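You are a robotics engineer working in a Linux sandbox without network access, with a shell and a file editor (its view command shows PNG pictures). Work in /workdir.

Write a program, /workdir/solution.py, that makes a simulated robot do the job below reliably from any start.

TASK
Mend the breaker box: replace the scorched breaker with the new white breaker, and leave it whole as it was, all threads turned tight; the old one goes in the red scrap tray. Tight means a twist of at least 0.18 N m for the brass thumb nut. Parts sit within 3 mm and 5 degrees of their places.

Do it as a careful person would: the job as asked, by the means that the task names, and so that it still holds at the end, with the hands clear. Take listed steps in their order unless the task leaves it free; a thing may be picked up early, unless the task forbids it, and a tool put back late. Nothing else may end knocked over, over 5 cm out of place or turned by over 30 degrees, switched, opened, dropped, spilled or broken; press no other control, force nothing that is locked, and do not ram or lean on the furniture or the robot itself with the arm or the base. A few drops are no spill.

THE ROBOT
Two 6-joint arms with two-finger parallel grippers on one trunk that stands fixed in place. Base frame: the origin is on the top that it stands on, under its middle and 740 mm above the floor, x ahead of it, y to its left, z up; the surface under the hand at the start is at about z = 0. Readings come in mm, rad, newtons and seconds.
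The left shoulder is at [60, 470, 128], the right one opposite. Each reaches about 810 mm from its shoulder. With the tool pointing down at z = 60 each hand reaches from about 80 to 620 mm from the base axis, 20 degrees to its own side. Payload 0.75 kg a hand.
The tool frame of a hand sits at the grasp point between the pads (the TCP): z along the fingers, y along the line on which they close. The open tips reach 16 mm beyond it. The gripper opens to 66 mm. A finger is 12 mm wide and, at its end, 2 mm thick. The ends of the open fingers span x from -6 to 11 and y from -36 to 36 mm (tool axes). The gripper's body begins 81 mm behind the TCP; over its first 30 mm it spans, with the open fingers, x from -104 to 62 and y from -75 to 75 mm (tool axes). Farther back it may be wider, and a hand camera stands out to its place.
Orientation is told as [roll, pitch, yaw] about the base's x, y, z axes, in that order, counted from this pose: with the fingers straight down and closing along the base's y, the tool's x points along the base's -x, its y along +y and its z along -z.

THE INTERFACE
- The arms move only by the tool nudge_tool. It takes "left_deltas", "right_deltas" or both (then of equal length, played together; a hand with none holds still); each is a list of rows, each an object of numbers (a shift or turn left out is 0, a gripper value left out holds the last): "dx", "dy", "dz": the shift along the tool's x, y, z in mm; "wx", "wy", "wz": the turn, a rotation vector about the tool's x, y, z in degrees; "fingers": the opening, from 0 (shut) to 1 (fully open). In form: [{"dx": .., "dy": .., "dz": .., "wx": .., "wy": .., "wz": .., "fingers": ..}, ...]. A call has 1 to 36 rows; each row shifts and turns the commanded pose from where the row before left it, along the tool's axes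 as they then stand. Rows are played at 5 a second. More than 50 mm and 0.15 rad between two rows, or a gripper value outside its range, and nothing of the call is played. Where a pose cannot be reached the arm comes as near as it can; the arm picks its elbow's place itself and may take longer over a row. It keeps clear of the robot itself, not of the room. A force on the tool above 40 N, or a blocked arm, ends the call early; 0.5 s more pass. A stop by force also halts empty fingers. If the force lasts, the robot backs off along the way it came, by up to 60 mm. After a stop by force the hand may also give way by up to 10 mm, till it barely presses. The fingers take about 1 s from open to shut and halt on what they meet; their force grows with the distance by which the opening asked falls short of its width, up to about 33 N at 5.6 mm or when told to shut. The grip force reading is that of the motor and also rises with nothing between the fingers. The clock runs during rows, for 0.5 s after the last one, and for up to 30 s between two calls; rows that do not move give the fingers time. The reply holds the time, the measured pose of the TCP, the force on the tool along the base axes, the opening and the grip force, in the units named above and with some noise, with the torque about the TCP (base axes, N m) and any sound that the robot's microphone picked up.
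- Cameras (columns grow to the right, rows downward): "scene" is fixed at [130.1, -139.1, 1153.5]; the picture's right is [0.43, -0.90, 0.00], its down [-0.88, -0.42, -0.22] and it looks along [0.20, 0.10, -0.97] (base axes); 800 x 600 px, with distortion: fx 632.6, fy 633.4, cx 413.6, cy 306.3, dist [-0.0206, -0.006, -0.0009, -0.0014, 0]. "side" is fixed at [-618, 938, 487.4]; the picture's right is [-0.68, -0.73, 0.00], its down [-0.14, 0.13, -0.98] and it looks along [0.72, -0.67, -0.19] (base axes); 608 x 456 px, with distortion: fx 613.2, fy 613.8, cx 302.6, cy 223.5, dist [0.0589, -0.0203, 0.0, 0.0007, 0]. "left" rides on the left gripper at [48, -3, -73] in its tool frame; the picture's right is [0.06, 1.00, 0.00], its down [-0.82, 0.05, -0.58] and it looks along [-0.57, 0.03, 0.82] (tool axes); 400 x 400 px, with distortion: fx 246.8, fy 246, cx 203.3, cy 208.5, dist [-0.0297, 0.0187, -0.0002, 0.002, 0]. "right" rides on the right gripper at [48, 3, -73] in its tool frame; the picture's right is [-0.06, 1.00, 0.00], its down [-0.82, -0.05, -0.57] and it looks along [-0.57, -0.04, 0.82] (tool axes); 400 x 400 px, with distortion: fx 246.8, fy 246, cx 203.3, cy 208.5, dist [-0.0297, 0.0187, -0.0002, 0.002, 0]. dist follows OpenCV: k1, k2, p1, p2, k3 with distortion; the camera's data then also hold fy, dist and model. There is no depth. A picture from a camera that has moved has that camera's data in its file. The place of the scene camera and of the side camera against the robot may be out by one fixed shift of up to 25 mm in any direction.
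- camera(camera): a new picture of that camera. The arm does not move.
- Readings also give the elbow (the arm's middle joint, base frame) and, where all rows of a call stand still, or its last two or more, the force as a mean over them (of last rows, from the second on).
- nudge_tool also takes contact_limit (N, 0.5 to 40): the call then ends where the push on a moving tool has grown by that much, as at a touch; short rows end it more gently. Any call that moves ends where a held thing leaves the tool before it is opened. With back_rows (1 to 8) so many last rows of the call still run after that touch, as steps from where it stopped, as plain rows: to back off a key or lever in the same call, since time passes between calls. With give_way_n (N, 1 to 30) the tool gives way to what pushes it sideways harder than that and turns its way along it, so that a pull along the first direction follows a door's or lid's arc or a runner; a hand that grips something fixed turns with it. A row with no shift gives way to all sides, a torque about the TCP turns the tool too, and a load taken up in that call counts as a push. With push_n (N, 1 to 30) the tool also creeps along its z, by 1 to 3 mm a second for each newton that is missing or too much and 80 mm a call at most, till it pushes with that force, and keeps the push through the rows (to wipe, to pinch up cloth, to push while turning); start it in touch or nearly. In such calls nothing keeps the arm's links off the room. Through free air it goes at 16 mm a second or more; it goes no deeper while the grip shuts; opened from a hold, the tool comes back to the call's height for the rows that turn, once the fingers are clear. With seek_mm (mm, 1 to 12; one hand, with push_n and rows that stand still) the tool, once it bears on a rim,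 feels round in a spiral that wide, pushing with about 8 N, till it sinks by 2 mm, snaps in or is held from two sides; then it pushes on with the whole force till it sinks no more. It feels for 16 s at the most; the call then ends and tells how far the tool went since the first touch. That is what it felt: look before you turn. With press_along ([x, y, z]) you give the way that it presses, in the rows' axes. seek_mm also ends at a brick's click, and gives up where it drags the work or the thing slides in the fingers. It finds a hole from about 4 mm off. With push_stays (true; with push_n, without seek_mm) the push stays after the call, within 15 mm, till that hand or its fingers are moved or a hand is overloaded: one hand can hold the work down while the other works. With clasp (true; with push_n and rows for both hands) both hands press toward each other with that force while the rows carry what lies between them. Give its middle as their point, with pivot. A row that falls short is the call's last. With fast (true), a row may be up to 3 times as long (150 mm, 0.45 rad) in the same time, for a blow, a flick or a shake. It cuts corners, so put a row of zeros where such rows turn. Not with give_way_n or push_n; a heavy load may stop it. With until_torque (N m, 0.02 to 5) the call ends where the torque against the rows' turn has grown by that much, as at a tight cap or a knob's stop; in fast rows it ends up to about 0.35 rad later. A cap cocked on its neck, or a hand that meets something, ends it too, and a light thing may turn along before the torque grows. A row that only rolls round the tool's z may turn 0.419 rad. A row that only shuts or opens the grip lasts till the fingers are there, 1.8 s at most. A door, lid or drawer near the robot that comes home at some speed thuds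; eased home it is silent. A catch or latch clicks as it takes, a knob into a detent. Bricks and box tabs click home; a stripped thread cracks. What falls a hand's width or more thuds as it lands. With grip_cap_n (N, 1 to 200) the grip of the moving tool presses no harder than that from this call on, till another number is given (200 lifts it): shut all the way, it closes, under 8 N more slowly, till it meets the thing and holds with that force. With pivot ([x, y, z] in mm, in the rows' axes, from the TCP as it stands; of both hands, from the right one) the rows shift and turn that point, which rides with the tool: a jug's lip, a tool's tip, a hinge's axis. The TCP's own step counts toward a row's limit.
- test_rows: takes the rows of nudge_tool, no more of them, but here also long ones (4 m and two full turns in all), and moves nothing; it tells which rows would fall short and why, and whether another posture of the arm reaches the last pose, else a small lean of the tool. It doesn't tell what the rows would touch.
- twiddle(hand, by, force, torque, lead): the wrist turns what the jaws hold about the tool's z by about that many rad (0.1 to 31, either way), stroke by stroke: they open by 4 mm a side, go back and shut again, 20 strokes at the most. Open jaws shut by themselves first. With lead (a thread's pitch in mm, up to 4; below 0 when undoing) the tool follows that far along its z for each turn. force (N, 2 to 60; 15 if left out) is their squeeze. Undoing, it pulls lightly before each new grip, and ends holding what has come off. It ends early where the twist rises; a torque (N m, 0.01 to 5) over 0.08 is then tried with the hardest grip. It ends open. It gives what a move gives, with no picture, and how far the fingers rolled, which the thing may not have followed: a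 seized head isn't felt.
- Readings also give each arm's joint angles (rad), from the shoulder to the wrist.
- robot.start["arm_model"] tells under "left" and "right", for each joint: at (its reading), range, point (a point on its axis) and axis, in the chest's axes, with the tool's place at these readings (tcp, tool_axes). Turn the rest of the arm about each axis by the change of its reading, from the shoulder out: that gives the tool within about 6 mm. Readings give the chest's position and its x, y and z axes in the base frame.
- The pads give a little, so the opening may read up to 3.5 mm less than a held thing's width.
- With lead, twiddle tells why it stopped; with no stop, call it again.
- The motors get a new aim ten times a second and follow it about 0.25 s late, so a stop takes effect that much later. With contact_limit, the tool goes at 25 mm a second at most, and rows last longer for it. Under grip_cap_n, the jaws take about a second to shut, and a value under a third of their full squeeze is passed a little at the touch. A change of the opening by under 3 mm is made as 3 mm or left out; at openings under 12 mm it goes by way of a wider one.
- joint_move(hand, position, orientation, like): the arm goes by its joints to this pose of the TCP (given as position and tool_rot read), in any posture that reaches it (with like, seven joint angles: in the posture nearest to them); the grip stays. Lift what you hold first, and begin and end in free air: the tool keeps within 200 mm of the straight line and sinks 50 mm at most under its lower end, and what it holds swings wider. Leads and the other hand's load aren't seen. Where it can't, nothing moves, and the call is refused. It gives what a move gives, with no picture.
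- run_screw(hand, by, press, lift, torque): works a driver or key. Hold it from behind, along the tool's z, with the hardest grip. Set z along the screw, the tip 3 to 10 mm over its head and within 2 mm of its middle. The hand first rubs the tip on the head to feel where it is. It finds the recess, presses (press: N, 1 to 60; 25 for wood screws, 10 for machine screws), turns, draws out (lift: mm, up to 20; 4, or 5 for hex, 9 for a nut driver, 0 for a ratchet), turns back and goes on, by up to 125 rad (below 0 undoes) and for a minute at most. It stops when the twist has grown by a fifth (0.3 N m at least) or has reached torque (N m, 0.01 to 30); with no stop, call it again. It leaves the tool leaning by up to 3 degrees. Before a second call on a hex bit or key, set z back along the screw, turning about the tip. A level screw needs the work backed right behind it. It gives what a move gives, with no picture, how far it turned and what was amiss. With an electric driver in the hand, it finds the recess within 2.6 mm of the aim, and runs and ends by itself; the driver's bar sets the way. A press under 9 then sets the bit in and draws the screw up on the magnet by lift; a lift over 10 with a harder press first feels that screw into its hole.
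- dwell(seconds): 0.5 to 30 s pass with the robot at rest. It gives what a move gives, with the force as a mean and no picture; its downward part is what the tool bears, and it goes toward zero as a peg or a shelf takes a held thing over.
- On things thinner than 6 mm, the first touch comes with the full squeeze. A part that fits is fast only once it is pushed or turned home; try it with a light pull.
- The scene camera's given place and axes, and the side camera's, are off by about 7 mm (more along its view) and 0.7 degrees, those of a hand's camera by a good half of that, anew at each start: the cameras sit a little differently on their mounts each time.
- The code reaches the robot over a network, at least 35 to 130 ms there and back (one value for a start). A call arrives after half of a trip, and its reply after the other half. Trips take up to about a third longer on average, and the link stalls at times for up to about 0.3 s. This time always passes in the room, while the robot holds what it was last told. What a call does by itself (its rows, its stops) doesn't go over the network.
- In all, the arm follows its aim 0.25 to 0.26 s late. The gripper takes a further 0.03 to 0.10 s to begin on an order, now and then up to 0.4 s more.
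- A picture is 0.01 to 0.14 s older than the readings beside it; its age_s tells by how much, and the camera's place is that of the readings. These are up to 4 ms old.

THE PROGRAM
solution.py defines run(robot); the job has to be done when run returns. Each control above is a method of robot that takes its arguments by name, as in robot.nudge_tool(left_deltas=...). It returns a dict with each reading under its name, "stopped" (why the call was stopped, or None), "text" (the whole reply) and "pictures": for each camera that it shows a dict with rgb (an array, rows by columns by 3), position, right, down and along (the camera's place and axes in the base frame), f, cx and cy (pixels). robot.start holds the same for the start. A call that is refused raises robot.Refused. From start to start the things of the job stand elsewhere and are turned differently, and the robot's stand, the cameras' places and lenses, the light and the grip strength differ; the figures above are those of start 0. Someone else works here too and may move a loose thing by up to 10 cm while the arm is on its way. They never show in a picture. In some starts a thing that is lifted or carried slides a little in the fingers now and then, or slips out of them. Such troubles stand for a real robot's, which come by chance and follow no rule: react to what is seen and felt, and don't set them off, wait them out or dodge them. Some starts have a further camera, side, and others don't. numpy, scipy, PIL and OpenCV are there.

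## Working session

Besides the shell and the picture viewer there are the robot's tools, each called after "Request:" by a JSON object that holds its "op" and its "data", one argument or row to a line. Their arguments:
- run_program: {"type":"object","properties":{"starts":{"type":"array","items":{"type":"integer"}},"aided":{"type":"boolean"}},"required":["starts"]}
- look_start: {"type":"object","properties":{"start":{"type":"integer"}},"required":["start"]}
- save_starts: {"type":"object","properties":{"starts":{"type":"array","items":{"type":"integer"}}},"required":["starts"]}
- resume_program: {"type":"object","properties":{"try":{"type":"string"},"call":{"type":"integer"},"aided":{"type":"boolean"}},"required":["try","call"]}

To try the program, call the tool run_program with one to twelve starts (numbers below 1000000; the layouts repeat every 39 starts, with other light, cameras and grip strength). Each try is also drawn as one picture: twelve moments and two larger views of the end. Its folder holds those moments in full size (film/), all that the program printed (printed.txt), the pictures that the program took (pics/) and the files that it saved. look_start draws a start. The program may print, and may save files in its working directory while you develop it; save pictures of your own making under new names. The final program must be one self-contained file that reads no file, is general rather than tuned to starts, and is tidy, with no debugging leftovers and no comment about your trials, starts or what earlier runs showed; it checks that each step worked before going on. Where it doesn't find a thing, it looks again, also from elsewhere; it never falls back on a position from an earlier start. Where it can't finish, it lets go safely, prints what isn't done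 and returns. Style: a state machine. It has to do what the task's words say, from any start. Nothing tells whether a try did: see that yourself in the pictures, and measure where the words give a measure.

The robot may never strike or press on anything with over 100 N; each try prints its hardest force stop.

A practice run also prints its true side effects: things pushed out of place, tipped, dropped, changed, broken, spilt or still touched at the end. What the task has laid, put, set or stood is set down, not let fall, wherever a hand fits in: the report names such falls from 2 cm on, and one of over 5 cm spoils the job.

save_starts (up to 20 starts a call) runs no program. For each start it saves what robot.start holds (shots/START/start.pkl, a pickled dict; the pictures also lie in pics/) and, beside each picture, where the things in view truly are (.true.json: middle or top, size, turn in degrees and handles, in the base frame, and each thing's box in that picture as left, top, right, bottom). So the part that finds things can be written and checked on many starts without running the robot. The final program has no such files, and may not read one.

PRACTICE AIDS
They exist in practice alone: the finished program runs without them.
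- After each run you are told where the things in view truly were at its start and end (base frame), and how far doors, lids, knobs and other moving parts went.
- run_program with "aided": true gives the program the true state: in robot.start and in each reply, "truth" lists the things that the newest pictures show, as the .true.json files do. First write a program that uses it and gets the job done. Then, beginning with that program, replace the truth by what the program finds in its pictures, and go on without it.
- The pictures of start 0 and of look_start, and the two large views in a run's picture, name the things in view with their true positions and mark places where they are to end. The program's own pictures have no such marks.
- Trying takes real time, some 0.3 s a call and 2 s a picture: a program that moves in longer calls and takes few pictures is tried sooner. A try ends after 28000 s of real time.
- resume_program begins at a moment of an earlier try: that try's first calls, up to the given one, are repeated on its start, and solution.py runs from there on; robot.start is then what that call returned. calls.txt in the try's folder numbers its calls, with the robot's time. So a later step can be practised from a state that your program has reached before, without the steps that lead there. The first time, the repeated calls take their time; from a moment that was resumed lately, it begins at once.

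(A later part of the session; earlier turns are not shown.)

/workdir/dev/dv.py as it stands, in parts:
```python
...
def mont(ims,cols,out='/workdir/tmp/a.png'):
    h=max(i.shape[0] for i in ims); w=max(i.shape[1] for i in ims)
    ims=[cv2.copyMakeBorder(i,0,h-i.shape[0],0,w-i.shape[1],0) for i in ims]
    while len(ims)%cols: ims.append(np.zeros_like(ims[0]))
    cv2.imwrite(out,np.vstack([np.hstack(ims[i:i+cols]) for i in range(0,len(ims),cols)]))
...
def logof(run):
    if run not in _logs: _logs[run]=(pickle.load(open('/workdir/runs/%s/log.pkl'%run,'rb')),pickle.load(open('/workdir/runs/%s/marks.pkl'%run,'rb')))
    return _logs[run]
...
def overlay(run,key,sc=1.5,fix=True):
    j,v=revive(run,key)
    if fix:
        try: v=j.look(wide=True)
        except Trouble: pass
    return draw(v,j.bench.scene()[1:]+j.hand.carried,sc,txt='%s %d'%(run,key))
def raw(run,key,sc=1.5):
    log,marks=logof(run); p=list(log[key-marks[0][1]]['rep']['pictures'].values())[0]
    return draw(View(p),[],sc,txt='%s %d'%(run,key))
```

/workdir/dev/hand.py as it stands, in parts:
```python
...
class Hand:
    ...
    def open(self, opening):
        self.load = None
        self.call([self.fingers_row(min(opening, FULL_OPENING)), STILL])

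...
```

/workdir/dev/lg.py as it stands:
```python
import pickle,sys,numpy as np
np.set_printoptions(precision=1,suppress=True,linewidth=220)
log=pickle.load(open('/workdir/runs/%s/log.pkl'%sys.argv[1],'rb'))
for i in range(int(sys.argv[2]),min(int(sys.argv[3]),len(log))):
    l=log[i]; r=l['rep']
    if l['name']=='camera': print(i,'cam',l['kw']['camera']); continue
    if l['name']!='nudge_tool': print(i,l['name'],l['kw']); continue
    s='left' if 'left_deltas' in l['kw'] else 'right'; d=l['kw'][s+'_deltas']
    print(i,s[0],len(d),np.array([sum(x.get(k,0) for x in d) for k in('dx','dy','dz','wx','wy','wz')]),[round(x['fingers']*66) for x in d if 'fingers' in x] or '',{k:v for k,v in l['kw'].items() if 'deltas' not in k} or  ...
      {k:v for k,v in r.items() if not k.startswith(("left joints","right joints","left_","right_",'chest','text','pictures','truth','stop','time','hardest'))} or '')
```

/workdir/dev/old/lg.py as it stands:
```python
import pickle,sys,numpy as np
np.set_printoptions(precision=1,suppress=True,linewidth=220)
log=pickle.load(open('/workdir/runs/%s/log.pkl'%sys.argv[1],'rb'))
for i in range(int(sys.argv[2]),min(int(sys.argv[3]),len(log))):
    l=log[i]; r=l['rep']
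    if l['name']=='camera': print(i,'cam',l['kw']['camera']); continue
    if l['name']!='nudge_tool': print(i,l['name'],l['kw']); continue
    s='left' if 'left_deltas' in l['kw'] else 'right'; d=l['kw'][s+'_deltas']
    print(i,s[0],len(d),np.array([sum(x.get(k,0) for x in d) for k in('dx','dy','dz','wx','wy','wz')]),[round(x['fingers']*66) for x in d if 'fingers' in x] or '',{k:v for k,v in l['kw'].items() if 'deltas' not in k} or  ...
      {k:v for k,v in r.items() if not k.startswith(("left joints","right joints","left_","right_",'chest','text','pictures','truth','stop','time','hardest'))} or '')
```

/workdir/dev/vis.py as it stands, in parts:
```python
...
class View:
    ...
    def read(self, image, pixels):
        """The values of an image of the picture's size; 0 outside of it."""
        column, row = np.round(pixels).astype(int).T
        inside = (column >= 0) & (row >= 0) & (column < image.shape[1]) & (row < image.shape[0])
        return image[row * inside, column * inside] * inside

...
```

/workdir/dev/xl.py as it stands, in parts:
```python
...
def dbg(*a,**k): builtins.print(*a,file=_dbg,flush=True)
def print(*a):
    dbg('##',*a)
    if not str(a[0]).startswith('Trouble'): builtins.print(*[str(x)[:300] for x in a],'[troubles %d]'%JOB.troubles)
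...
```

```bash
cd /workdir && cat > dev/sh.sh <<'E'
#!/bin/bash
# show dbg between call numbers:  sh.sh run from to
awk -v a=$2 -v b=$3 '/^==/{n=$3} n>=a && n<=b' /workdir/runs/$1/dbg.txt | sed -E 's/ shift .*//; s/ [0-9.]+s$//; s/ +/ /g; s/\[ /[/g' | cut -c1-${4:-170}
E
chmod +x dev/sh.sh; for s in 8 9 13 14 16 10 15 33 35; do echo "-- $s"; awk '/^== insert:busbar/{p=1} /^== (recover|take)/{if(p)exit} p' runs/021_start$s/dbg.txt | grep -v " box " | sed -E 's/ shift .*//; s/ [0-9.]+s$//; s/ +/ /g; s/\[ /[/g' | cut -c1-150; done
```

```text
-- 8
== insert:busbar 327 t 506.1
 329 busbar 1.00 66 [1.1 0.1 -2. 0.1 -2.1 0.5] tilt 3
 331 busbar 0.88 57 [-0.8 -0.7 1.7 -0.8 -1.3 -0.6] tilt 2
 335 busbar 0.84 56 [0.4 1.6 -0.7 -0.4 0.3 -0. ] tilt 0
 338 busbar 0.48 30 [5.5 -0.6 -0.3 -0.2 -12. -0.3] tilt 12
 settle 9 [-0.3 0.3 -0.5 -0.2 -0.3 -0.2]
 348 busbar 0.67 20 [-0.5 0.2 0.4 0.2 0.5 0. ] tilt 1
 sink False 3 [0.4 -0.2 13.3 0.3 -0.3 0.2] [0.8 1.1 8.8 0.5 -0.4 0.3] [-2.8 -2. 11.1]
 ! 352 {'stopped': 'stopped in row 8 (right hand): it sank and bears again, or is held from two sides; the commanded pose is now the measured one', 't
 push 6 {'seek_mm': 2} d [-1.2 0.5 -7.7] F [1.2 1.8 3.1] at [-0.6 2.4 1.2 1.7 -0. 0.2]
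 sink True 0 [-0.6 2.4 1.2 1.7 -0. 0.2] [-0.6 2.4 1.2 1.7 -0. 0.2] [1.2 1.8 3.1]
 true [([349.0, -44.0, 71.0], -89.0, 1)]
== press_home:busbar 352 t 536.7
 ! 353 {'heard': 'snap'}
 push 23 d [0.1 -0.2 -1.8] F [-5.5 -6.8 25.6] at [0.1 2.6 -0.6 2.4 -1. 0.4]
 354 busbar 0.76 13 [0.1 -2.8 1.1 -0.5 -0.5 1.6] tilt 2
 357 busbar 0.70 21 [-0.2 -0.5 1.4 -0.3 1.5 1.3] tilt 2
## Trouble: the busbar is not where it was.
 true [([349.0, -44.0, 70.0], -89.0, 0)]
-- 9
== insert:busbar 328 t 511.3
 330 busbar 0.71 48 [0.9 -0.2 -2. 0.4 -2.9 -0.3] tilt 4
 332 busbar 0.79 54 [0.1 -0.3 0.5 -0.6 -1.1 -0.2] tilt 1
 335 busbar 0.75 51 [0.5 2.2 -0.7 -0.1 -4.2 -0.1] tilt 4
 339 busbar 0.67 47 [-0.1 -0.5 -0.7 0.1 1.4 -0. ] tilt 2
 settle 9 [-0.6 -0.4 0.1 -0.2 0.9 -0. ]
 349 busbar 0.68 26 [-0.9 0.1 -1. 0.4 4.4 0.4] tilt 4
 sink True 3 [-0.1 0. 13.9 0.2 -0.6 -0. ] [-0.9 0.8 4.7 0.8 -0.5 0.3] [2.1 3.7 9.7]
 true [([349.0, -46.0, 71.0], -90.0, 1)]
== press_home:busbar 357 t 541.3
 ! 358 {'heard': 'snap'}
 push 23 d [0.3 0.5 -2. ] F [-1.7 0.9 25.8] at [-0.4 1.8 2.7 1.7 -0.9 0.4]
 359 busbar 0.64 16 [-0.2 -2.1 -1.3 -0.2 -0.4 0.4] tilt 2
 push 29.900000000000002 d [1.3 0.1 -4.8] F [-3.2 -3. 32.1] at [1.3 2.5 -2.4 2. -1.4 0.3]
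 361 busbar 0.61 14 [-0.1 -2.2 3.3 -0.8 -2.2 1.7] tilt 4
 364 busbar 0.42 15 [-0.1 -0.1 0.4 -0.3 2.2 0.9] tilt 2
## Trouble: the busbar is not where it was.
 true [([349.0, -45.0, 70.0], -90.0, 0)]
-- 13
== insert:busbar 340 t 520.8
 342 busbar 0.91 63 [0.2 0.1 -0.1 -0. -1. -0.2] tilt 3
 344 busbar 0.78 43 [-1.3 1.2 1.6 -1.1 0.4 -0.7] tilt 2
 346 busbar 0.81 55 [0.9 -0.4 -0.6 0.2 -1.3 0.5] tilt 1
 348 busbar 0.84 57 [0.1 -0.1 -0.1 0.4 -0.1 0.3] tilt 1
 settle 6 [0. 0.5 1. -0.4 -0.1 -0.2]
 355 busbar 0.59 19 [-0.6 0.2 0.4 0.1 0.7 -0.2] tilt 1
 settle 7 [0.2 0.7 -0.8 -0.2 0.5 0.1]
 sink True 4 [-0.2 -0.7 13.8 0.2 -0.5 -0.1] [-1.1 0.6 4.6 0.3 -0.4 -0.5] [-0.1 0. 4.3]
 true [([348.0, -46.0, 73.0], -90.0, 1)]
== press_home:busbar 366 t 549.0
 ! 367 {'heard': 'snap'}
 push 23 d [0.7 0.6 -4.1] F [0.1 4.2 25.1] at [0.1 1.5 0.5 0.9 -1.2 -0.1]
 368 busbar 0.67 14 [0.1 -0.1 0.3 -0.4 1.2 1.2] tilt 0
 371 busbar 0.91 21 [-0. -1.3 -0.6 -0.3 2.9 1.2] tilt 1
## Trouble: the busbar is not where it was.
 true [([349.0, -46.0, 70.0], -90.0, 0)]
-- 14
== insert:busbar 377 t 579.1
 379 busbar 0.89 63 [0.4 0.1 -0.1 -0. -1.9 -0. ] tilt 4
 381 busbar 0.50 35 [-0.2 0.7 0.9 -0.6 -1.2 -0.2] tilt 2
 383 busbar 0.86 62 [0.2 -0.6 -0.8 0.3 0.8 -0. ] tilt 1
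 385 busbar 0.89 63 [0. 0.1 0.1 -0.3 -0.1 -0.2] tilt 1
 388 busbar 0.77 37 [-0.8 0.6 1. -0.2 0.1 -0.2] tilt 0
 sink False 8 [-0.4 0.3 14.3 0. 0.5 0.1] [1.8 1.9 8.3 1. -0.4 0.3] [0.8 0.1 9.9]
 ! 401 {'stopped': 'stopped in row 8 (right hand): it sank and bears again, or is held from two sides; the commanded pose is now the measured one', 't
 push 6 {'seek_mm': 2} d [-2.8 -0.5 -6.7] F [-3.6 -5.2 -0.3] at [-1.3 1. 1.7 0.2 0.3 -0. ]
 sink True 0 [-1.3 1. 1.7 0.2 0.3 -0. ] [-1.3 1. 1.7 0.2 0.3 -0. ] [-3.6 -5.2 -0.3]
 true [([348.0, -46.0, 71.0], -90.0, 0)]
== press_home:busbar 401 t 606.4
 ! 402 {'heard': 'snap'}
 push 23 d [0.1 0.1 -1.7] F [-4.8 -3.8 25.6] at [-0.7 1.8 -0.1 1.5 -0.7 0.2]
 403 busbar 0.71 15 [0.6 -0.1 0.3 -0.4 -0.4 0.5] tilt 2
 406 busbar 0.57 20 [0.8 0.5 0.1 0. 1.6 0.7] tilt 2
## Trouble: the busbar is not where it was.
 true [([348.0, -46.0, 70.0], -90.0, 0)]
-- 16
== insert:busbar 358 t 587.1
 360 busbar 0.97 65 [0.4 0.1 -0. -0.1 -1.2 -0.1] tilt 3
 362 busbar 0.87 58 [-0.2 -0.1 -0.2 0.2 1. 0.2] tilt 0
 365 busbar 0.80 55 [-0.2 0.6 0.6 -0.3 -0.7 -0.2] tilt 1
 369 busbar 0.79 54 [0.2 -0.3 -0.4 -0.2 0.2 -0.1] tilt 1
 settle 7 [-0.3 -0.5 1.9 -0.4 -0.6 0.4]
 377 busbar 0.65 36 [-0.3 0.6 1.2 0.4 -1.6 0.3] tilt 1
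 settle 8 [0.2 0.3 3.2 -0.6 0.5 0. ]
 sink True 2 [-0.2 -0.3 9.8 0.6 -0.6 -0. ] [-0.9 1.1 3.5 0.4 -0.5 0.2] [-3.4 -4.3 3.5]
 true [([349.0, -46.0, 72.0], -89.0, 2)]
== press_home:busbar 387 t 617.6
 ! 388 {'heard': 'snap'}
 push 23 d [0. 0.3 -2.7] F [-6.3 -5.2 26.1] at [-0.6 1.6 0.8 0.8 -1. 0.5]
 389 busbar 0.65 13 [0.2 0.1 0.1 -0.1 0. 0.4] tilt 1
 392 busbar 0.71 22 [-0.6 -0.5 1.8 0.1 -0.7 0.5] tilt 2
## Trouble: the busbar is not where it was.
 true [([349.0, -46.0, 70.0], -90.0, 0)]
-- 10
== insert:busbar 392 t 584.5
 394 busbar 0.89 59 [0.3 -0. -0.1 0.2 -1.5 0.1] tilt 3
 396 busbar 0.71 47 [-0.3 0.9 1.1 -0.6 -1.3 -0.1] tilt 2
 399 busbar 0.78 52 [0.1 -1. -0.3 -0.2 0.1 -0.2] tilt 1
 404 busbar 0.87 58 [0.3 0.4 -0.7 0.2 0.6 0.1] tilt 1
 410 busbar 0.69 22 [-2.4 1.1 2.3 0.7 1.5 0.8] tilt 2
 settle 7 [-0.3 -0.2 1.8 -0.4 0.4 -0.1]
 sink True 2 [0.3 0.2 11.2 0.4 -0.4 0.1] [-0.3 0.6 3.2 0.1 -0.1 -0.2] [1.4 2.7 2.7]
 true [([349.0, -46.0, 73.0], -89.0, 1)]
== press_home:busbar 419 t 612.3
 ! 420 {'heard': 'snap'}
 push 23 d [-0.1 0.6 -3.6] F [-4.9 -6.4 25.6] at [0. 1.5 -0.5 0.7 -0.9 0. ]
 421 busbar 0.74 14 [0.1 -0.1 0.1 -0.2 0.4 0.7] tilt 1
 ! 423 {'heard': 'pop'}
 424 busbar 0.87 26 [-0.1 -1.1 0.3 -0.1 1.7 0.8] tilt 1
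 true [([349.0, -46.0, 70.0], -90.0, 0)]
-- 15
== insert:busbar 347 t 514.0
 349 busbar 0.80 51 [0. 0. -0.2 -0. -0.6 -0.1] tilt 2
 351 busbar 0.62 39 [0. -0.6 1.4 0.1 -2.5 -0.1] tilt 3
 353 busbar 0.90 57 [0.2 0.6 -1.1 -0.3 1.2 0.1] tilt 1
 355 busbar 0.80 51 [0.1 0. 0.1 -0.1 -0.4 -0. ] tilt 0
 settle 6 [0.5 0. -0.6 0.2 -0.6 0. ]
 362 busbar 0.68 19 [0.8 1.1 1.6 -0.3 -4.8 -0.2] tilt 4
 settle 7 [-0. -0.2 -2.9 0. -0.8 -0. ]
 sink True 7 [0. 0.2 15.9 -0. 0.8 0. ] [0.3 0.7 3.8 0.7 0.2 -0.1] [6.5 10.8 1.5]
 true [([349.0, -46.0, 74.0], -90.0, 2)]
== press_home:busbar 376 t 542.6
 ! 377 {'heard': 'snap'}
 push 23 d [-0.5 0. -4.5] F [-6.8 -7.6 25. ] at [0.2 1.3 -0.7 1.8 -0.6 0.6]
 378 busbar 0.37 7 [0.2 -0.1 0.2 -0.5 0.3 1.5] tilt 1
 381 busbar 0.74 23 [-1. -0.6 0.7 -0. 3.9 0.3] tilt 3
 true [([349.0, -46.0, 70.0], -90.0, 0)]
-- 33
== insert:busbar 454 t 613.7
 456 busbar 0.85 55 [-0.1 -0.2 -0. 0.7 -0.1 0.7] tilt 2
 458 busbar 0.85 55 [0.1 -0.3 0.2 0.4 -0.6 -0.1] tilt 2
 464 busbar 0.84 54 [-0.1 1.2 0.9 -1. -1.6 -0.4] tilt 1
 470 busbar 0.59 30 [0.1 -0. -0. 0. -0.2 -0.1] tilt 0
 settle 6 [-0.1 0.6 0.8 -0.3 0.2 0. ]
 477 busbar 0.61 17 [-0.6 -0.1 -0.3 -0.1 2. -0.1] tilt 2
 settle 7 [-0.2 -0.6 -0.5 -0.8 -0.1 -0. ]
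 sink True 2 [0.2 0.6 13.5 0.8 0.1 0. ] [-0.8 1.1 4.3 0.1 0.7 0.1] [-2.9 -1.8 1.7]
 true [([349.0, -95.0, 73.0], -90.0, 2)]
== press_home:busbar 486 t 645.3
 ! 487 {'heard': 'snap, pop'}
 push 23 d [-0.4 0.2 -3.9] F [-8.3 -8.2 25.4] at [-0.8 1.4 0.3 0.4 0.1 0.5]
 488 busbar 0.82 14 [-0.2 -0.8 0.6 -0.3 1.3 0.4] tilt 1
 ! 489 {'stopped': 'stopped in row 1 (right hand): the force on the tool passed its limit at 40 N (the readings are from after the stop); the commande
 491 busbar 0.86 37 [0.2 -1.3 0.1 -0.1 0.4 0.2] tilt 0
 true [([349.0, -95.0, 70.0], -90.0, 0)]
-- 35
== insert:busbar 384 t 597.4
 386 busbar 0.84 57 [0.2 -0.1 0. 0.4 -0.9 0.2] tilt 3
 388 busbar 0.80 53 [-1. 1.2 1.3 -0.7 0. -0.7] tilt 2
 391 busbar 0.72 50 [0.7 -0.8 -0.4 -0.5 -1. 0.1] tilt 1
 393 busbar 0.78 54 [0.3 0.1 -0.7 0.3 0.5 0.2] tilt 1
 settle 7 [0.2 0. -1.3 0. 0.1 -0. ]
 401 busbar 0.71 30 [-2.3 1.3 1.8 -0.6 2.4 -1.4] tilt 2
 sink True 8 [-0.4 0.2 12.2 -0.3 -0.3 0.2] [0. 0.6 4.8 0.3 -0.9 -0. ] [-0.9 -0.5 3.3]
 true [([349.0, -46.0, 75.0], -90.0, 2)]
== press_home:busbar 413 t 627.2
 ! 414 {'heard': 'snap'}
 push 23 d [0.1 0.7 -5.3] F [-6.9 -7.2 27.6] at [0.4 1.6 -0.5 0.8 -1.5 0.4]
 415 busbar 0.85 17 [-0.4 -0.9 0.9 -0.3 -0.1 0.7] tilt 2
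 418 busbar 0.91 29 [0. -0.9 -0.3 0.2 1.7 1.1] tilt 1
 true [([349.0, -46.0, 70.0], -90.0, 0)]
```

```bash
cd /workdir && python3 dev/lg.py 021_start10 418 426 | cut -c1-250; echo; python3 dev/lg.py 021_start33 485 492 | cut -c1-250; echo; for d in runs/021_*; do echo $(basename $d) $(awk '/^==/{s=$2} /heard/{gsub(/.*heard.: /,""); gsub(/[}\047]/,""); printf "%s=%s; ", s, $0}' $d/dbg.txt | cut -c1-420); done
```

```text
418 r 1 [ 1.  -0.3  6.   0.6  0.4 -0.1]   -> [353.7, -45.0, 95.0] [ 0.1 -9.3  2.3] F [1.1, 2.3, 5.0] tz -0.1 w 38.8 611.5  
419 r 1 [-2.5  1.1  2.2 -0.1 -0.7  0.7]   -> [354.2, -44.4, 92.1] [ 0.1 -9.3  1.8] F [1.4, 2.7, 2.7] tz -0.04 w 38.8 612.3  
420 r 8 [0. 0. 0. 0. 0. 0.]  {'push_n': 23, 'press_along': [0.11808000473576473, -0.025524714647246403, 0.99267598007798]} -> [354.1, -43.8, 88.5] [  0.7 -10.    1.9] F [-4.9, -6.4, 25.6] tz -0.12 w 39.1 614.5  {'heard': 'snap'}
421 cam right
422 r 2 [0. 0. 0. 0. 0. 0.] [53]  -> [354.1, -43.8, 88.5] [  0.6 -10.1   1.9] F [1.9, 3.1, 0.3] tz -0.02 w 53.0 617.2  
423 r 7 [ -0.7   2.1 -42.4  -1.2  -0.5  -0.3]   -> [350.2, -47.1, 94.7] [-0.7 -9.1  1.9] F [0.8, 0.4, -5.9] tz 0.04 w 53.0 619.2  {'heard': 'pop'}
424 cam right
425 r 15 [323.4  96.5 -38.   -8.7   9.1 -89.2]   -> [51.0, -186.0, 117.7] [ 2.3 -0.8 91.2] F [-0.1, 8.0, 0.8] tz 0.03 w 53.0 623.5  

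485 r 1 [ 2.2 -0.5 14.1  1.2  1.1 -0.2]   -> [353.6, -91.5, 95.8] [ 0.  -8.   5.8] F [-2.5, -3.9, 0.7] tz -0.02 w 38.8 644.5  
486 r 1 [-0.4 -1.1  5.2  0.7  0.1  0.4]   -> [353.2, -91.3, 91.3] [-0.4 -7.8  5.4] F [-2.9, -1.8, 1.7] tz -0.07 w 38.8 645.3  
487 r 8 [0. 0. 0. 0. 0. 0.]  {'push_n': 23, 'press_along': [0.09202857521767864, -0.01525941201983271, 0.9956394385962284]} -> [352.8, -91.1, 87.4] [-0.1 -8.4  5.8] F [-8.3, -8.2, 25.4] tz -0.09 w 38.8 647.5  {'heard': 'snap, pop'}
488 cam right
489 r 2 [0. 0. 0. 0. 0. 0.] [53]  -> [353.4, -87.2, 86.0] [ 0.5 -8.7  5.6] F [1.4, 2.8, 4.5] tz -0.03 w 48.7 649.0 stopped in row 1 (right hand): the force on the tool passed its limit at 40 N (the readings are from after the stop); the commanded pos
490 r 7 [ -0.2   1.3 -40.8  -1.   -0.4  -0.3]   -> [346.6, -90.8, 113.9] [ 0.  -7.9  6.2] F [0.0, 2.0, -5.1] tz 0.03 w 42.2 651.0  
491 cam right

021_start10 lift:busbar=pop; lift:scorched=pop; press_home:new=snap; press_home:busbar=snap; press_home:busbar=pop;
021_start11 lift:busbar=pop; lift:scorched=pop; press_home:new=snap; take:busbar=pop; press_home:busbar=snap; press_home:busbar=pop; take:cover=snap;
021_start12 lift:busbar=pop; lift:scorched=pop; scrap:scorched=pop; press_home:new=snap;
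021_start13 lift:busbar=pop; lift:scorched=pop; press_home:new=snap; press_home:busbar=snap;
021_start14 lift:busbar=pop; lift:scorched=pop; press_home:new=snap; press_home:busbar=snap;
021_start15 lift:busbar=pop; lift:scorched=pop; insert:new=pop; insert:new=snap; press_home:new=snap; press_home:busbar=snap;
021_start16 take:busbar=pop; lift:scorched=pop; press_home:new=snap; press_home:busbar=snap;
021_start33 lift:busbar=pop; lift:scorched=pop; press_home:new=pop; press_home:new=snap; press_home:new=snap; press_home:busbar=snap, pop; press_home:busbar=snap, stoppe;
021_start35 lift:busbar=pop; lift:scorched=pop; press_home:new=snap; press_home:busbar=snap;
021_start38 lift:busbar=pop; lift:scorched=pop; insert:new=pop; insert:new=snap; press_home:new=snap; press_home:busbar=snap; press_home:busbar=pop; press_home:busbar=snap;
021_start8 take:busbar=pop; lift:scorched=pop; press_home:new=snap; press_home:busbar=snap;
021_start9 lift:busbar=pop; lift:scorched=pop; press_home:new=snap; press_home:busbar=snap;
```

```bash
cd /workdir && cat > tmp/p1.py <<'E'
import pickle,glob,numpy as np,os
np.set_printoptions(precision=1,suppress=True,linewidth=220)
for p in sorted(glob.glob('runs/021_*')):
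    log=pickle.load(open(p+'/log.pkl','rb'))
    for i,l in enumerate(log):
        if l['kw'].get('push_n',0)>20:
            out=[]; prev=[x for x in log[:i] if x['name']=='nudge_tool'][-1]['rep']
            for m in [x for x in log[i:i+8] if x['name']=='nudge_tool'][:3]:
                s='right' if 'right_deltas' in m['kw'] else 'left'; r=m['rep']; d=m['kw'][s+'_deltas']
                out.append('%s c%.0f d%s F%s %s'%('P' if 'push_n' in m['kw'] else 'O' if 'fingers' in d[0] else 'M',-sum(x.get('dz',0) for x in d),np.subtract(r[s+'_position'],prev[s+'_position']).round().astype(int),np.round(r[s+'_contact_force']).astype(int),(r.get('heard') or '')+('!' if r['stopped'] else ''))); prev=r
            print(p[-2:],i,' | '.join(out).replace('  ',' ').replace('  ',' ').replace('[ ','['))
E
python3 tmp/p1.py; python3 - <<'E'
import pickle
log=pickle.load(open('/workdir/runs/021_start10/log.pkl','rb'))
for i in (420,422,423): print(log[i]['rep']['text'][:900].replace('\n',' | ')); print()
E
```

```text
10 369 P c0 d[-1 0 -4] F[-3 -4 25] snap | O c0 d[5 1 -4] F[0 -2 15] | M c36 d[-2 0 12] F[-2 -4 -4] 
10 420 P c0 d[0 1 -4] F[-5 -6 26] snap | O c0 d[0 0 0] F[2 3 0] | M c42 d[-4 -3 6] F[1 0 -6] pop
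11 594 P c0 d[0 0 -2] F[-2 -2 23] snap | O c0 d[-1 1 -11] F[-2 -3 10] | M c30 d[-2 0 13] F[-2 -4 -4] 
11 686 P c0 d[1 0 -4] F[-3 -3 26] snap | O c0 d[2 -2 0] F[-5 -6 24] | M c39 d[-6 -4 5] F[1 0 -5] pop
12 326 P c0 d[-1 0 -4] F[-5 -8 24] snap | O c0 d[-2 3 -8] F[-5 -5 12] | M c32 d[0 0 10] F[-2 -3 -5] 
13 313 P c0 d[-1 0 -4] F[-4 -7 24] snap | O c0 d[5 1 -3] F[-1 -6 16] | M c38 d[-1 -2 8] F[0 0 -5] 
13 367 P c0 d[1 1 -4] F[0 4 25] snap | O c0 d[-1 4 -3] F[4 11 21] | M c40 d[-3 -9 4] F[1 -1 -5] 
14 350 P c0 d[0 -1 -2] F[-2 -6 24] snap | O c0 d[5 0 -4] F[-1 -3 15] | M c37 d[-1 1 15] F[-2 -4 -5] 
14 402 P c0 d[0 0 -2] F[-5 -4 26] snap | O c0 d[0 6 -1] F[-4 -3 18] | M c43 d[-3 -1 8] F[3 4 -6] 
15 322 P c0 d[0 0 -5] F[-3 -7 25] snap | O c0 d[5 1 -4] F[-1 -5 14] | M c38 d[-2 2 12] F[-1 0 -5] 
15 377 P c0 d[0 0 -4] F[-7 -8 25] snap | O c0 d[0 6 -1] F[-4 -5 18] | M c40 d[-2 -2 7] F[0 0 -6] 
16 342 P c0 d[0 -1 -5] F[0 -3 24] snap | O c0 d[5 0 -3] F[0 -4 16] | M c38 d[-4 0 9] F[-2 -2 -6] 
16 388 P c0 d[0 0 -3] F[-6 -5 26] snap | O c0 d[-1 6 0] F[-4 2 21] | M c42 d[-2 -4 4] F[0 0 -6] 
33 340 P c0 d[2 0 -1] F[0 -2 23] pop | P c0 d[2 1 -2] F[-2 -6 32] | O c0 d[4 0 0] F[-1 -5 28] snap
33 342 P c0 d[2 1 -2] F[-2 -6 32] | O c0 d[4 0 0] F[-1 -5 28] snap | M c38 d[-9 0 6] F[-2 -3 -4] 
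33 428 P c0 d[-1 0 -5] F[-7 -10 26] snap | O c0 d[2 3 -10] F[-2 -2 5] | M c30 d[-1 -1 13] F[1 0 -6] 
33 487 P c0 d[0 0 -4] F[-8 -8 25] snap, pop | O c0 d[1 4 -1] F[1 3 4] snap! | M c41 d[-7 -4 28] F[0 2 -5] 
35 361 P c0 d[-1 0 -4] F[-5 -7 24] snap | O c0 d[5 1 -5] F[0 -3 14] | M c36 d[-3 1 11] F[0 0 -6] 
35 414 P c0 d[0 1 -5] F[-7 -7 28] snap | O c0 d[0 6 -1] F[-4 -4 18] | M c40 d[-2 -3 6] F[0 -2 -5] 
38 417 P c0 d[-3 -1 -5] F[-5 -7 23] snap | O c0 d[0 0 -1] F[4 8 2] | M c24 d[-2 9 8] F[-6 -13 -2] 
38 721 P c0 d[0 0 -2] F[-11 -14 21] snap | P c0 d[0 0 0] F[-8 -10 30] | O c0 d[-1 2 1] F[-1 -2 -1] pop
38 723 P c0 d[0 0 0] F[-8 -10 30] | O c0 d[-1 2 1] F[-1 -2 -1] pop | M c44 d[-1 -4 4] F[3 2 -5] snap
t8 304 P c0 d[0 0 -1] F[-2 -6 23] snap | O c0 d[0 0 0] F[0 -1 -1] | M c40 d[-1 -2 8] F[-1 -1 -5] 
t8 353 P c0 d[0 0 -2] F[-6 -7 26] snap | O c0 d[0 0 0] F[2 2 1] | M c42 d[-5 -2 7] F[2 0 -6] 
t9 310 P c0 d[-2 0 -4] F[-7 -13 23] snap | O c0 d[-2 3 -3] F[1 2 0] ! | M c40 d[2 -3 27] F[0 1 -6] 
t9 358 P c0 d[0 0 -2] F[-2 1 26] snap | P c0 d[1 0 -5] F[-3 -3 32] | O c0 d[0 5 -2] F[0 4 26] 
t9 360 P c0 d[1 0 -5] F[-3 -3 32] | O c0 d[0 5 -2] F[0 4 26] | M c40 d[0 -8 5] F[-3 -6 -4] 
time_s: 614.5 | left_position: [307.2, 435.0, 292.6] | left_tool_rot: [0.021, -0.068, -0.012] | left_contact_force: [0.4, 0.4, 0.5] | left_mean force: [-0.06, 0.13, 0.01] | left_wrist_torque: [-0.01, 0.02, 0.03] | left_grip_width: 34.3 | left_grip_force: 0.1 | left_joint angles: [0.166, -0.382, 0.0, 1.74, -0.031, 1.719, 0.148] | left_elbow: [4.2, 479.0, 428.9] | right_position: [354.1, -43.8, 88.5] | right_tool_rot: [0.012, -0.175, 0.033] | right_contact_force: [-4.9, -6.4, 25.6] | right_mean force: [-3.06, -2.49, 20.95] | right_wrist_torque: [-0.75, 0.4, -0.12] | right_grip_width: 39.1 | right_grip_force: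 32.8 | right_joint angles: [1.019, 0.536, 0.0, 1.272, -0.147, 1.23, 1.026] | right_elbow: [167.1, -296.0, 356.0] | right joints allow a turn about the tool's z of: [1.92, -4.014] | chest position: [0.0, -0.1, 127.9] | chest axes: [[1.0, 0.0, 0.0003], [0.0, 1.0, 0.0], [-0.0003, 0.0, 1.0]] | heard: snap

time_s: 617.2 | left_position: [307.2, 435.0, 292.6] | left_tool_rot: [0.021, -0.068, -0.012] | left_contact_force: [-0.5, -0.3, -0.6] | left_mean force: [-0.01, 0.23, -0.27] | left_wrist_torque: [0.03, 0.03, 0.02] | left_grip_width: 34.3 | left_grip_force: 0.2 | left_joint angles: [0.166, -0.382, 0.0, 1.74, -0.031, 1.719, 0.148] | left_elbow: [4.2, 479.0, 428.9] | right_position: [354.1, -43.8, 88.5] | right_tool_rot: [0.011, -0.176, 0.033] | right_contact_force: [1.9, 3.1, 0.3] | right_mean force: [1.9, 3.41, 1.31] | right_wrist_torque: [-0.11, 0.17, -0.02] | right_grip_width: 53.0 | right_grip_force: 0.0 | right_joint angles: [1.021, 0.536, 0.0, 1.272, -0.148, 1.23, 1.028] | right_elbow: [167.1, -296.0, 356.0] | right joints allow a turn about the tool's z of: [1.92, -4.014] | chest position: [0.0, -0.1, 127.9] | chest axes: [[1.0, 0.0, 0.0], [0.0, 1.0, 0.0], [0.0, 0.0, 1.0]]

time_s: 619.2 | left_position: [307.2, 435.0, 292.6] | left_tool_rot: [0.021, -0.068, -0.012] | left_contact_force: [0.2, 1.5, -0.4] | left_wrist_torque: [0.01, 0.01, -0.02] | left_grip_width: 34.3 | left_grip_force: 0.0 | left_joint angles: [0.166, -0.382, 0.0, 1.74, -0.031, 1.719, 0.148] | left_elbow: [4.2, 479.0, 428.9] | right_position: [350.2, -47.1, 94.7] | right_tool_rot: [-0.013, -0.159, 0.033] | right_contact_force: [0.8, 0.4, -5.9] | right_wrist_torque: [0.17, -0.19, 0.04] | right_grip_width: 53.0 | right_grip_force: 0.0 | right_joint angles: [1.023, 0.532, 0.0, 1.255, -0.145, 1.279, 1.026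] | right_elbow: [166.0, -296.0, 356.1] | right joints allow a turn about the tool's z of: [1.92, -4.014] | chest position: [0.0, -0.1, 127.9] | chest axes: [[1.0, 0.0, 0.0], [0.0, 1.0, 0.0], [0.0, 0.0, 1.0]] | heard: pop
```

```bash
cd /workdir && dev/sh.sh 021_start12 236 275; python3 dev/lg.py 021_start12 244 256 | cut -c1-220; echo; dev/sh.sh 021_start10 259 284 | head -40
```

```text
== lift:scorched 247 t 421.3
 ! 248 {'heard': 'pop'}
 250 scorched breaker 0.31 65 [-0.4 -0.5 1.3 0.4 2.6 -0.3]
 250 box 0.89 254 [-0.2 0.1 0.6 0.2 0.3 1.1]
 true [([315.0, -46.0, 127.0], -89.0, 1)]
== scrap:scorched 250 t 426.0
 spot [426.7 -369.4 16. ] tilt 0 hand 0
 ! 251 {'heard': 'pop'}
 252 scorched breaker 0.40 83 [1.7 -1.2 4.6 1. -0.4 -1.7]
 252 box 0.61 575 [4.9 2.1 -4.5 -3.2 1.1 -1.2]
 252 scrap tray 0.93 41 [6.2 -4.9 -1.3 0.2 -0.2 1.7]
 spot [431.8 -363.4 14.7] tilt 0 hand 1
 254 scorched breaker 0.41 83 [-0.2 0.2 1.2 0.5 0.2 -0. ]
 254 box 0.59 302 [1.3 -1.3 -0. 0.2 0. -0.8]
 push 2 {'rows': 10} d [0.5 0.2 0. ] F [-4.1 -1.6 5.4] at [110.4 -319. 3.5 0.1 0.9 1.6]
 261 box 0.66 377 [-1.1 0.5 0.4 0.2 0. -0. ]
 261 scorched breaker 0.38 112 [0.8 -3.5 -0.2 2.1 -0.9 -5.5]
## Trouble: the scorched breaker is not where it was.
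 true [([427.0, -368.0, 53.0], -91.0, 0)]
== recover:scorched 261 t 444.2
 true [([427.0, -368.0, 53.0], -91.0, 0)]
== search:scorched 264 t 449.2
 266 detect scorched breaker 0.80 174 (array([430. , -366.6, 51.3]), -2, 0) [([427.0, -368.0, 53.0], -91.0, 0)]
 268 detect scorched breaker 0.83 242 (array([429.9, -365.9, 50.9]), -2, 0) [([427.0, -368.0, 53.0], -91.0, 0)]
 true [([427.0, -368.0, 53.0], -91.0, 0)]
== take:new 268 t 461.9
 grip right lean 0 True open 58.5 tilt 5 yaw -26
 272 new breaker 0.97 225 [5.7 -1.7 -6.8 2.5 1.5 -1. ]
 274 new breaker 0.95 227 [-0.9 1. -0.9 0.1 0. 0.4]
 280 new breaker 0.74 165 [-0.3 0.4 0.1 -0.1 0.1 0.2]
244 r 1 [ 0.6  0.4  0.9 -0.1  0.1 -0.8]   -> [321.3, -40.9, 82.7] [-3.5  3.1 89.8] F [0.9, 2.3, 4.0] tz -0.08 w 58.7 418.1  
245 r 1 [ 2.   0.7 -0.  -0.2  0.6 -0. ]   -> [320.9, -44.6, 79.4] [-3.2  4.4 90. ] F [-6.3, -9.3, -0.4] tz -0.03 w 58.7 418.9  
246 r 1 [ -2.4  -0.6 -15.8   0.7  -2.2   0.8]   -> [321.1, -41.9, 83.1] [-3.4  3.3 89.6] F [6.8, 13.1, -0.5] tz 0.01 w 58.7 419.7  
247 r 3 [-0.7 -2.2  5.3 -0.1  0.5 -0.1] [0] {'grip_cap_n': 200.0} -> [320.8, -41.7, 83.5] [-3.3  3.5 89.6] F [-4.8, -8.1, 0.3] tz -0.02 w 44.6 421.3  
248 r 7 [ -0.3  -2.4 -31.1   0.6  -1.   -0.2]   -> [321.3, -41.0, 103.7] [-3.3  3.4 89.7] F [0.4, 1.0, -7.5] tz 0.03 w 44.6 423.8  {'heard': 'pop'}
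249 r 8 [  2.8  -0.5 -62.7   0.   -0.   -0.5]   -> [319.0, -41.0, 165.7] [-3.3  3.5 89.9] F [1.5, 2.7, -7.1] tz -0.01 w 44.6 426.0  
250 cam right
251 r 16 [ 359.8 -106.7   20.2    2.7    3.     0.4]   -> [425.6, -400.4, 182.3] [-5.8  4.3 89.2] F [10.0, 2.4, 0.9] tz -0.1 w 44.6 430.6  {'heard': 'pop'}
252 cam right
253 r 5 [-43.1  -5.2  57.6  -7.6   0.8   0.4]   -> [431.7, -362.6, 126.2] [ 1.2  5.  89.2] F [-9.0, -2.9, -3.0] tz 0.02 w 44.6 434.7  
254 cam right
255 r 1 [ 5.5  4.4 26.  -0.6  0.1 -0.7]   -> [429.1, -368.8, 106.1] [ 1.4  4.9 89.6] F [1.0, 0.6, 2.2] tz 0.04 w 44.6 437.0  

== lift:scorched 260 t 425.7
 ! 261 {'heard': 'pop'}
 263 scorched breaker 0.72 162 [-0.1 -0.4 1.6 0.3 0.2 0.2]
 263 box 0.83 281 [0.8 0.1 0.4 0.2 -0.1 0.4]
 true [([314.0, -45.0, 137.0], -89.0, 0)]
== scrap:scorched 263 t 429.9
 spot [437.8 -360.9 4. ] tilt 0 hand 1
 265 scorched breaker 0.61 137 [-0.1 -0. 0. -0.1 0.1 0. ]
 265 box 0.80 577 [2.9 2.4 -2.6 -1.4 1. -0.3]
 265 scrap tray 0.74 43 [-3.5 -0.7 -0.2 0. -0. -0.2]
 spot [434.4 -361.6 3.8] tilt 0 hand 1
 267 scorched breaker 0.62 140 [0.1 -0. -0.2 0.2 0. -0. ]
 267 box 0.76 445 [-0.4 0.2 0.7 0.1 -0.2 -0.3]
## Trouble: the right hand does not get to its goal.
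 true [([434.0, -365.0, 52.0], -90.0, 0)]
== recover:scorched 276 t 444.4
 true [([431.0, -366.0, 77.0], -90.0, 1)]
== scrap:scorched 278 t 447.3
 spot [434.4 -361.6 3.8] tilt 0 hand 1
 280 scorched breaker 0.65 145 [-0.2 -0. -0.1 -0.4 0.7 -0. ]
 280 box 0.80 708 [-0.1 0.4 0.2 -0. 0.1 0.4]
 280 scrap tray 0.96 46 [-2.1 -0.1 4. -0.3 -0. 0.2]
 spot [432.2 -361.8 7.8] tilt 0 hand 2
 282 scorched breaker 0.63 141 [0.1 0. -0.1 -0. -0.2 -0. ]
 282 box 0.76 489 [0.1 -0.6 -1. 0. 0. -0.5]
 push 2 {'rows': 10} d [0.9 0.5 -0.4] F [0.8 0.6 3.4] at [114.2 -320. -4.4 -0.4 -0.1 0.9]
 291 box 0.82 531 [0.4 -0. 0.1 0.1 0. 0. ]
 291 scorched breaker 0.70 206 [0.3 -0. -1.1 -0.1 -0.2 -0.2]
 293 scrap tray 1.00 137 [-0.3 -0.4 2.5 -0.1 0.3 -0.6]
 293 scorched breaker 0.84 179 [-0.2 -0.7 1.5 0.6 0.1 -0.5]
 true [([432.0, -367.0, 53.0], -89.0, 0)]
```

```bash
cd /workdir && dev/sh.sh 021_start11 180 200 | head -50; dev/sh.sh 021_start11 400 500 | grep -v "box 0\|detect.*0.00 0" | tail -32
```

```text
== lift:cover 188 t 332.7
 ! 189 {'stopped': 'stopped in row 7 (right hand): the held thing left the tool; the commanded pose is now the measured one', 'stopped in row 7 (right hand)': 'the held t
## Trouble: the right hand was stopped: stopped in row 7 (right hand): the held thing left the tool; the commanded pose is now the measured one.
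 true [([318.0, -44.0, 67.0], -90.0, 0)]
== recover:cover 189 t 335.1
 true [([318.0, -44.0, 67.0], -90.0, 0)]
== search:cover 192 t 339.8
 194 box 0.31 181 [4.3 4.6 1.1 1. -1.1 0.4]
 194 detect cover 0.12 42 (array([243.2, -70.3, 92.5]), 13, 8) [([318.0, -44.0, 67.0], -90.0, 0)]
 198 box 0.28 230 [0.8 -6.8 1.2 -2.4 -0.2 0.1]
 198 detect cover 0.18 104 (array([235.7, -78.1, 89.6]), -179, 8) [([318.0, -44.0, 67.0], -90.0, 0)]
 201 box 0.22 108 [9.5 -10.1 -3.2 -4.5 -2.3 0.3]
 201 detect cover 0.09 39 (array([295.8, 51. , 90.3]), 14, 3) [([318.0, -44.0, 67.0], -90.0, 0)]
 204 box 0.39 150 [-1.5 8.4 0.7 1.3 4.1 0. ]
 204 detect cover 0.24 99 (array([306.9, -180.5, 80.6]), 91, 14) [([318.0, -44.0, 67.0], -90.0, 0)]
 206 box 0.35 292 [7.6 1.5 -2. 0.5 -1.2 0. ]
 206 detect cover 0.24 111 (array([285.7, -46.7, 68.9]), -6, 9) [([318.0, -44.0, 67.0], -90.0, 0)]
 209 box 0.40 237 [-0.7 3.2 -4.5 1.6 1. 0.5]
 209 detect cover 0.84 535 (array([317.2, -48.2, 65.6]), -1, 1) [([318.0, -44.0, 67.0], -90.0, 0)]
 211 box 0.32 213 [-2.2 3.7 -5.1 0.7 1.9 0.6]
 211 detect cover 0.45 89 (array([331.8, -75.1, 43.3]), 2, 7) [([318.0, -44.0, 67.0], -90.0, 0)]
 213 box 0.68 13 [1.8 -1.4 0.1 -0.2 -0.1 1.2]
 213 detect cover 0.00 0 None [([318.0, -44.0, 67.0], -90.0, 0)]
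 216 box 0.46 67 [6.3 13.3 -7.4 3.8 -0. 5.1]
 216 detect cover 0.28 90 (array([319.4, -216.6, 28.3]), 13, 16) [([318.0, -44.0, 67.0], -90.0, 0)]
 218 box 0.37 255 [0.2 -1.5 4.1 -1.9 0.2 0.5]
 218 detect cover 0.22 109 (array([318. , -71. , 82.9]), 1, 11) [([318.0, -44.0, 67.0], -90.0, 0)]
 221 box 0.36 287 [2.6 -0.7 -0.2 -0.4 0.2 0.4]
 221 detect cover 0.41 81 (array([224.9, -44.4, 41.3]), 179, 6) [([318.0, -44.0, 67.0], -90.0, 0)]
 223 detect cover 0.00 0 None [([318.0, -44.0, 67.0], -90.0, 0)]
## Trouble: the cover was not found.
 true [([318.0, -44.0, 67.0], -90.0, 0)]
 449 detect cover 0.85 696 (array([316.6, -47.5, 65.6]), -1, 1) [([318.0, -44.0, 67.0], -90.0, 0)]
 451 detect cover 0.86 379 (array([320.4, -44.6, 67.8]), -1, 1) [([318.0, -44.0, 67.0], -90.0, 0)]
 true [([318.0, -44.0, 67.0], -90.0, 0)]
== take:cover 451 t 1184.8
 grip right lean 0 True open 23.0 tilt 1 yaw 89
 456 cover 0.92 230 [-0.7 -2. -1. -0.2 0.3 0.8]
 458 cover 0.81 141 [-1.1 0. 0.5 -0.7 1.1 -0.1]
 463 cover 0.78 97 [0.5 -0.8 0.1 0.2 -0.1 -0. ]
== lift:cover 469 t 1213.8
 471 cover 0.60 82 [-1. 0. 0.3 -0.1 0. 0.1]
 true [([317.0, -46.0, 84.0], -90.0, 1)]
== park:cover 471 t 1215.8
 spot [100. -190. 0.] tilt 0 hand 0
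 473 cover 0.68 90 [0.4 0. 0.1 0.1 -0.2 -0.1]
 475 cover 0.72 93 [0.3 0.6 0.3 0.7 -0.2 -0.3]
 push 2 {'rows': 10} d [-0.4 0.6 -5.8] F [0.5 1. 4.6] at [-217. -144.4 -41.5 0.3 0.2 -0.5]
 481 cover 0.82 183 [-0.5 -0.1 -1.2 -0.1 1. -0.3]
 true [([97.0, -188.0, 24.0], -91.0, 0)]
== take:busbar 481 t 1232.9
 grip right lean -8 True open 53.0 tilt 8 yaw -1
== lift:busbar 493 t 1248.1
 ! 494 {'heard': 'pop'}
 496 busbar 0.88 61 [-0.1 0. -0.1 0.2 -0.1 0.1] tilt 0
 true [([348.0, -43.0, 109.0], -89.0, 0)]
== park:busbar 496 t 1251.3
 spot [182.9 -6. 0. ] tilt 6 hand 2
 498 busbar 1.00 69 [-0.1 -0.1 0.1 0.2 0.8 0.1] tilt 7
 500 busbar 0.67 46 [0.3 0.2 -0.1 -0.6 -1.3 -0.3] tilt 5
 push 2 {'rows': 10} d [0.2 0.9 -10.9] F [0. 0.2 6.2] at [-166.7 40.9 -56.4 -0.1 6. 0.1]
 push 2 d [1.9 1.2 -0.2] F [-4.4 -8.9 5.4] at [-164.9 42.1 -56.6 -0. 6.2 0.6]
 507 busbar 1.00 78 [-0.7 0.4 0.6 0.3 10.6 -0.4] tilt 17
 true [([187.0, -3.0, 14.0], -90.0, 16)]
```

```bash
cd /workdir && cat > tmp/v1.py <<'E'
exec(open('dev/dv.py').read())
def pics(R,a,b):
    log,marks=logof(R); return [i for i in range(a,b) if log[i]['name']=='camera']
R='021_start11'; k=pics(R,186,215); print(k)
mont([overlay('021_start12',250,1.3),overlay('021_start12',252,1.3),raw('021_start12',252,1.3)]+[raw(R,i,1.3) for i in k[:1]]+[raw(R,k[1],.8)]+[raw(R,k[2],1.3)],3)
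E
python3 tmp/v1.py
```

```text
[194, 196, 198, 201, 204, 206, 209, 211, 213]
```

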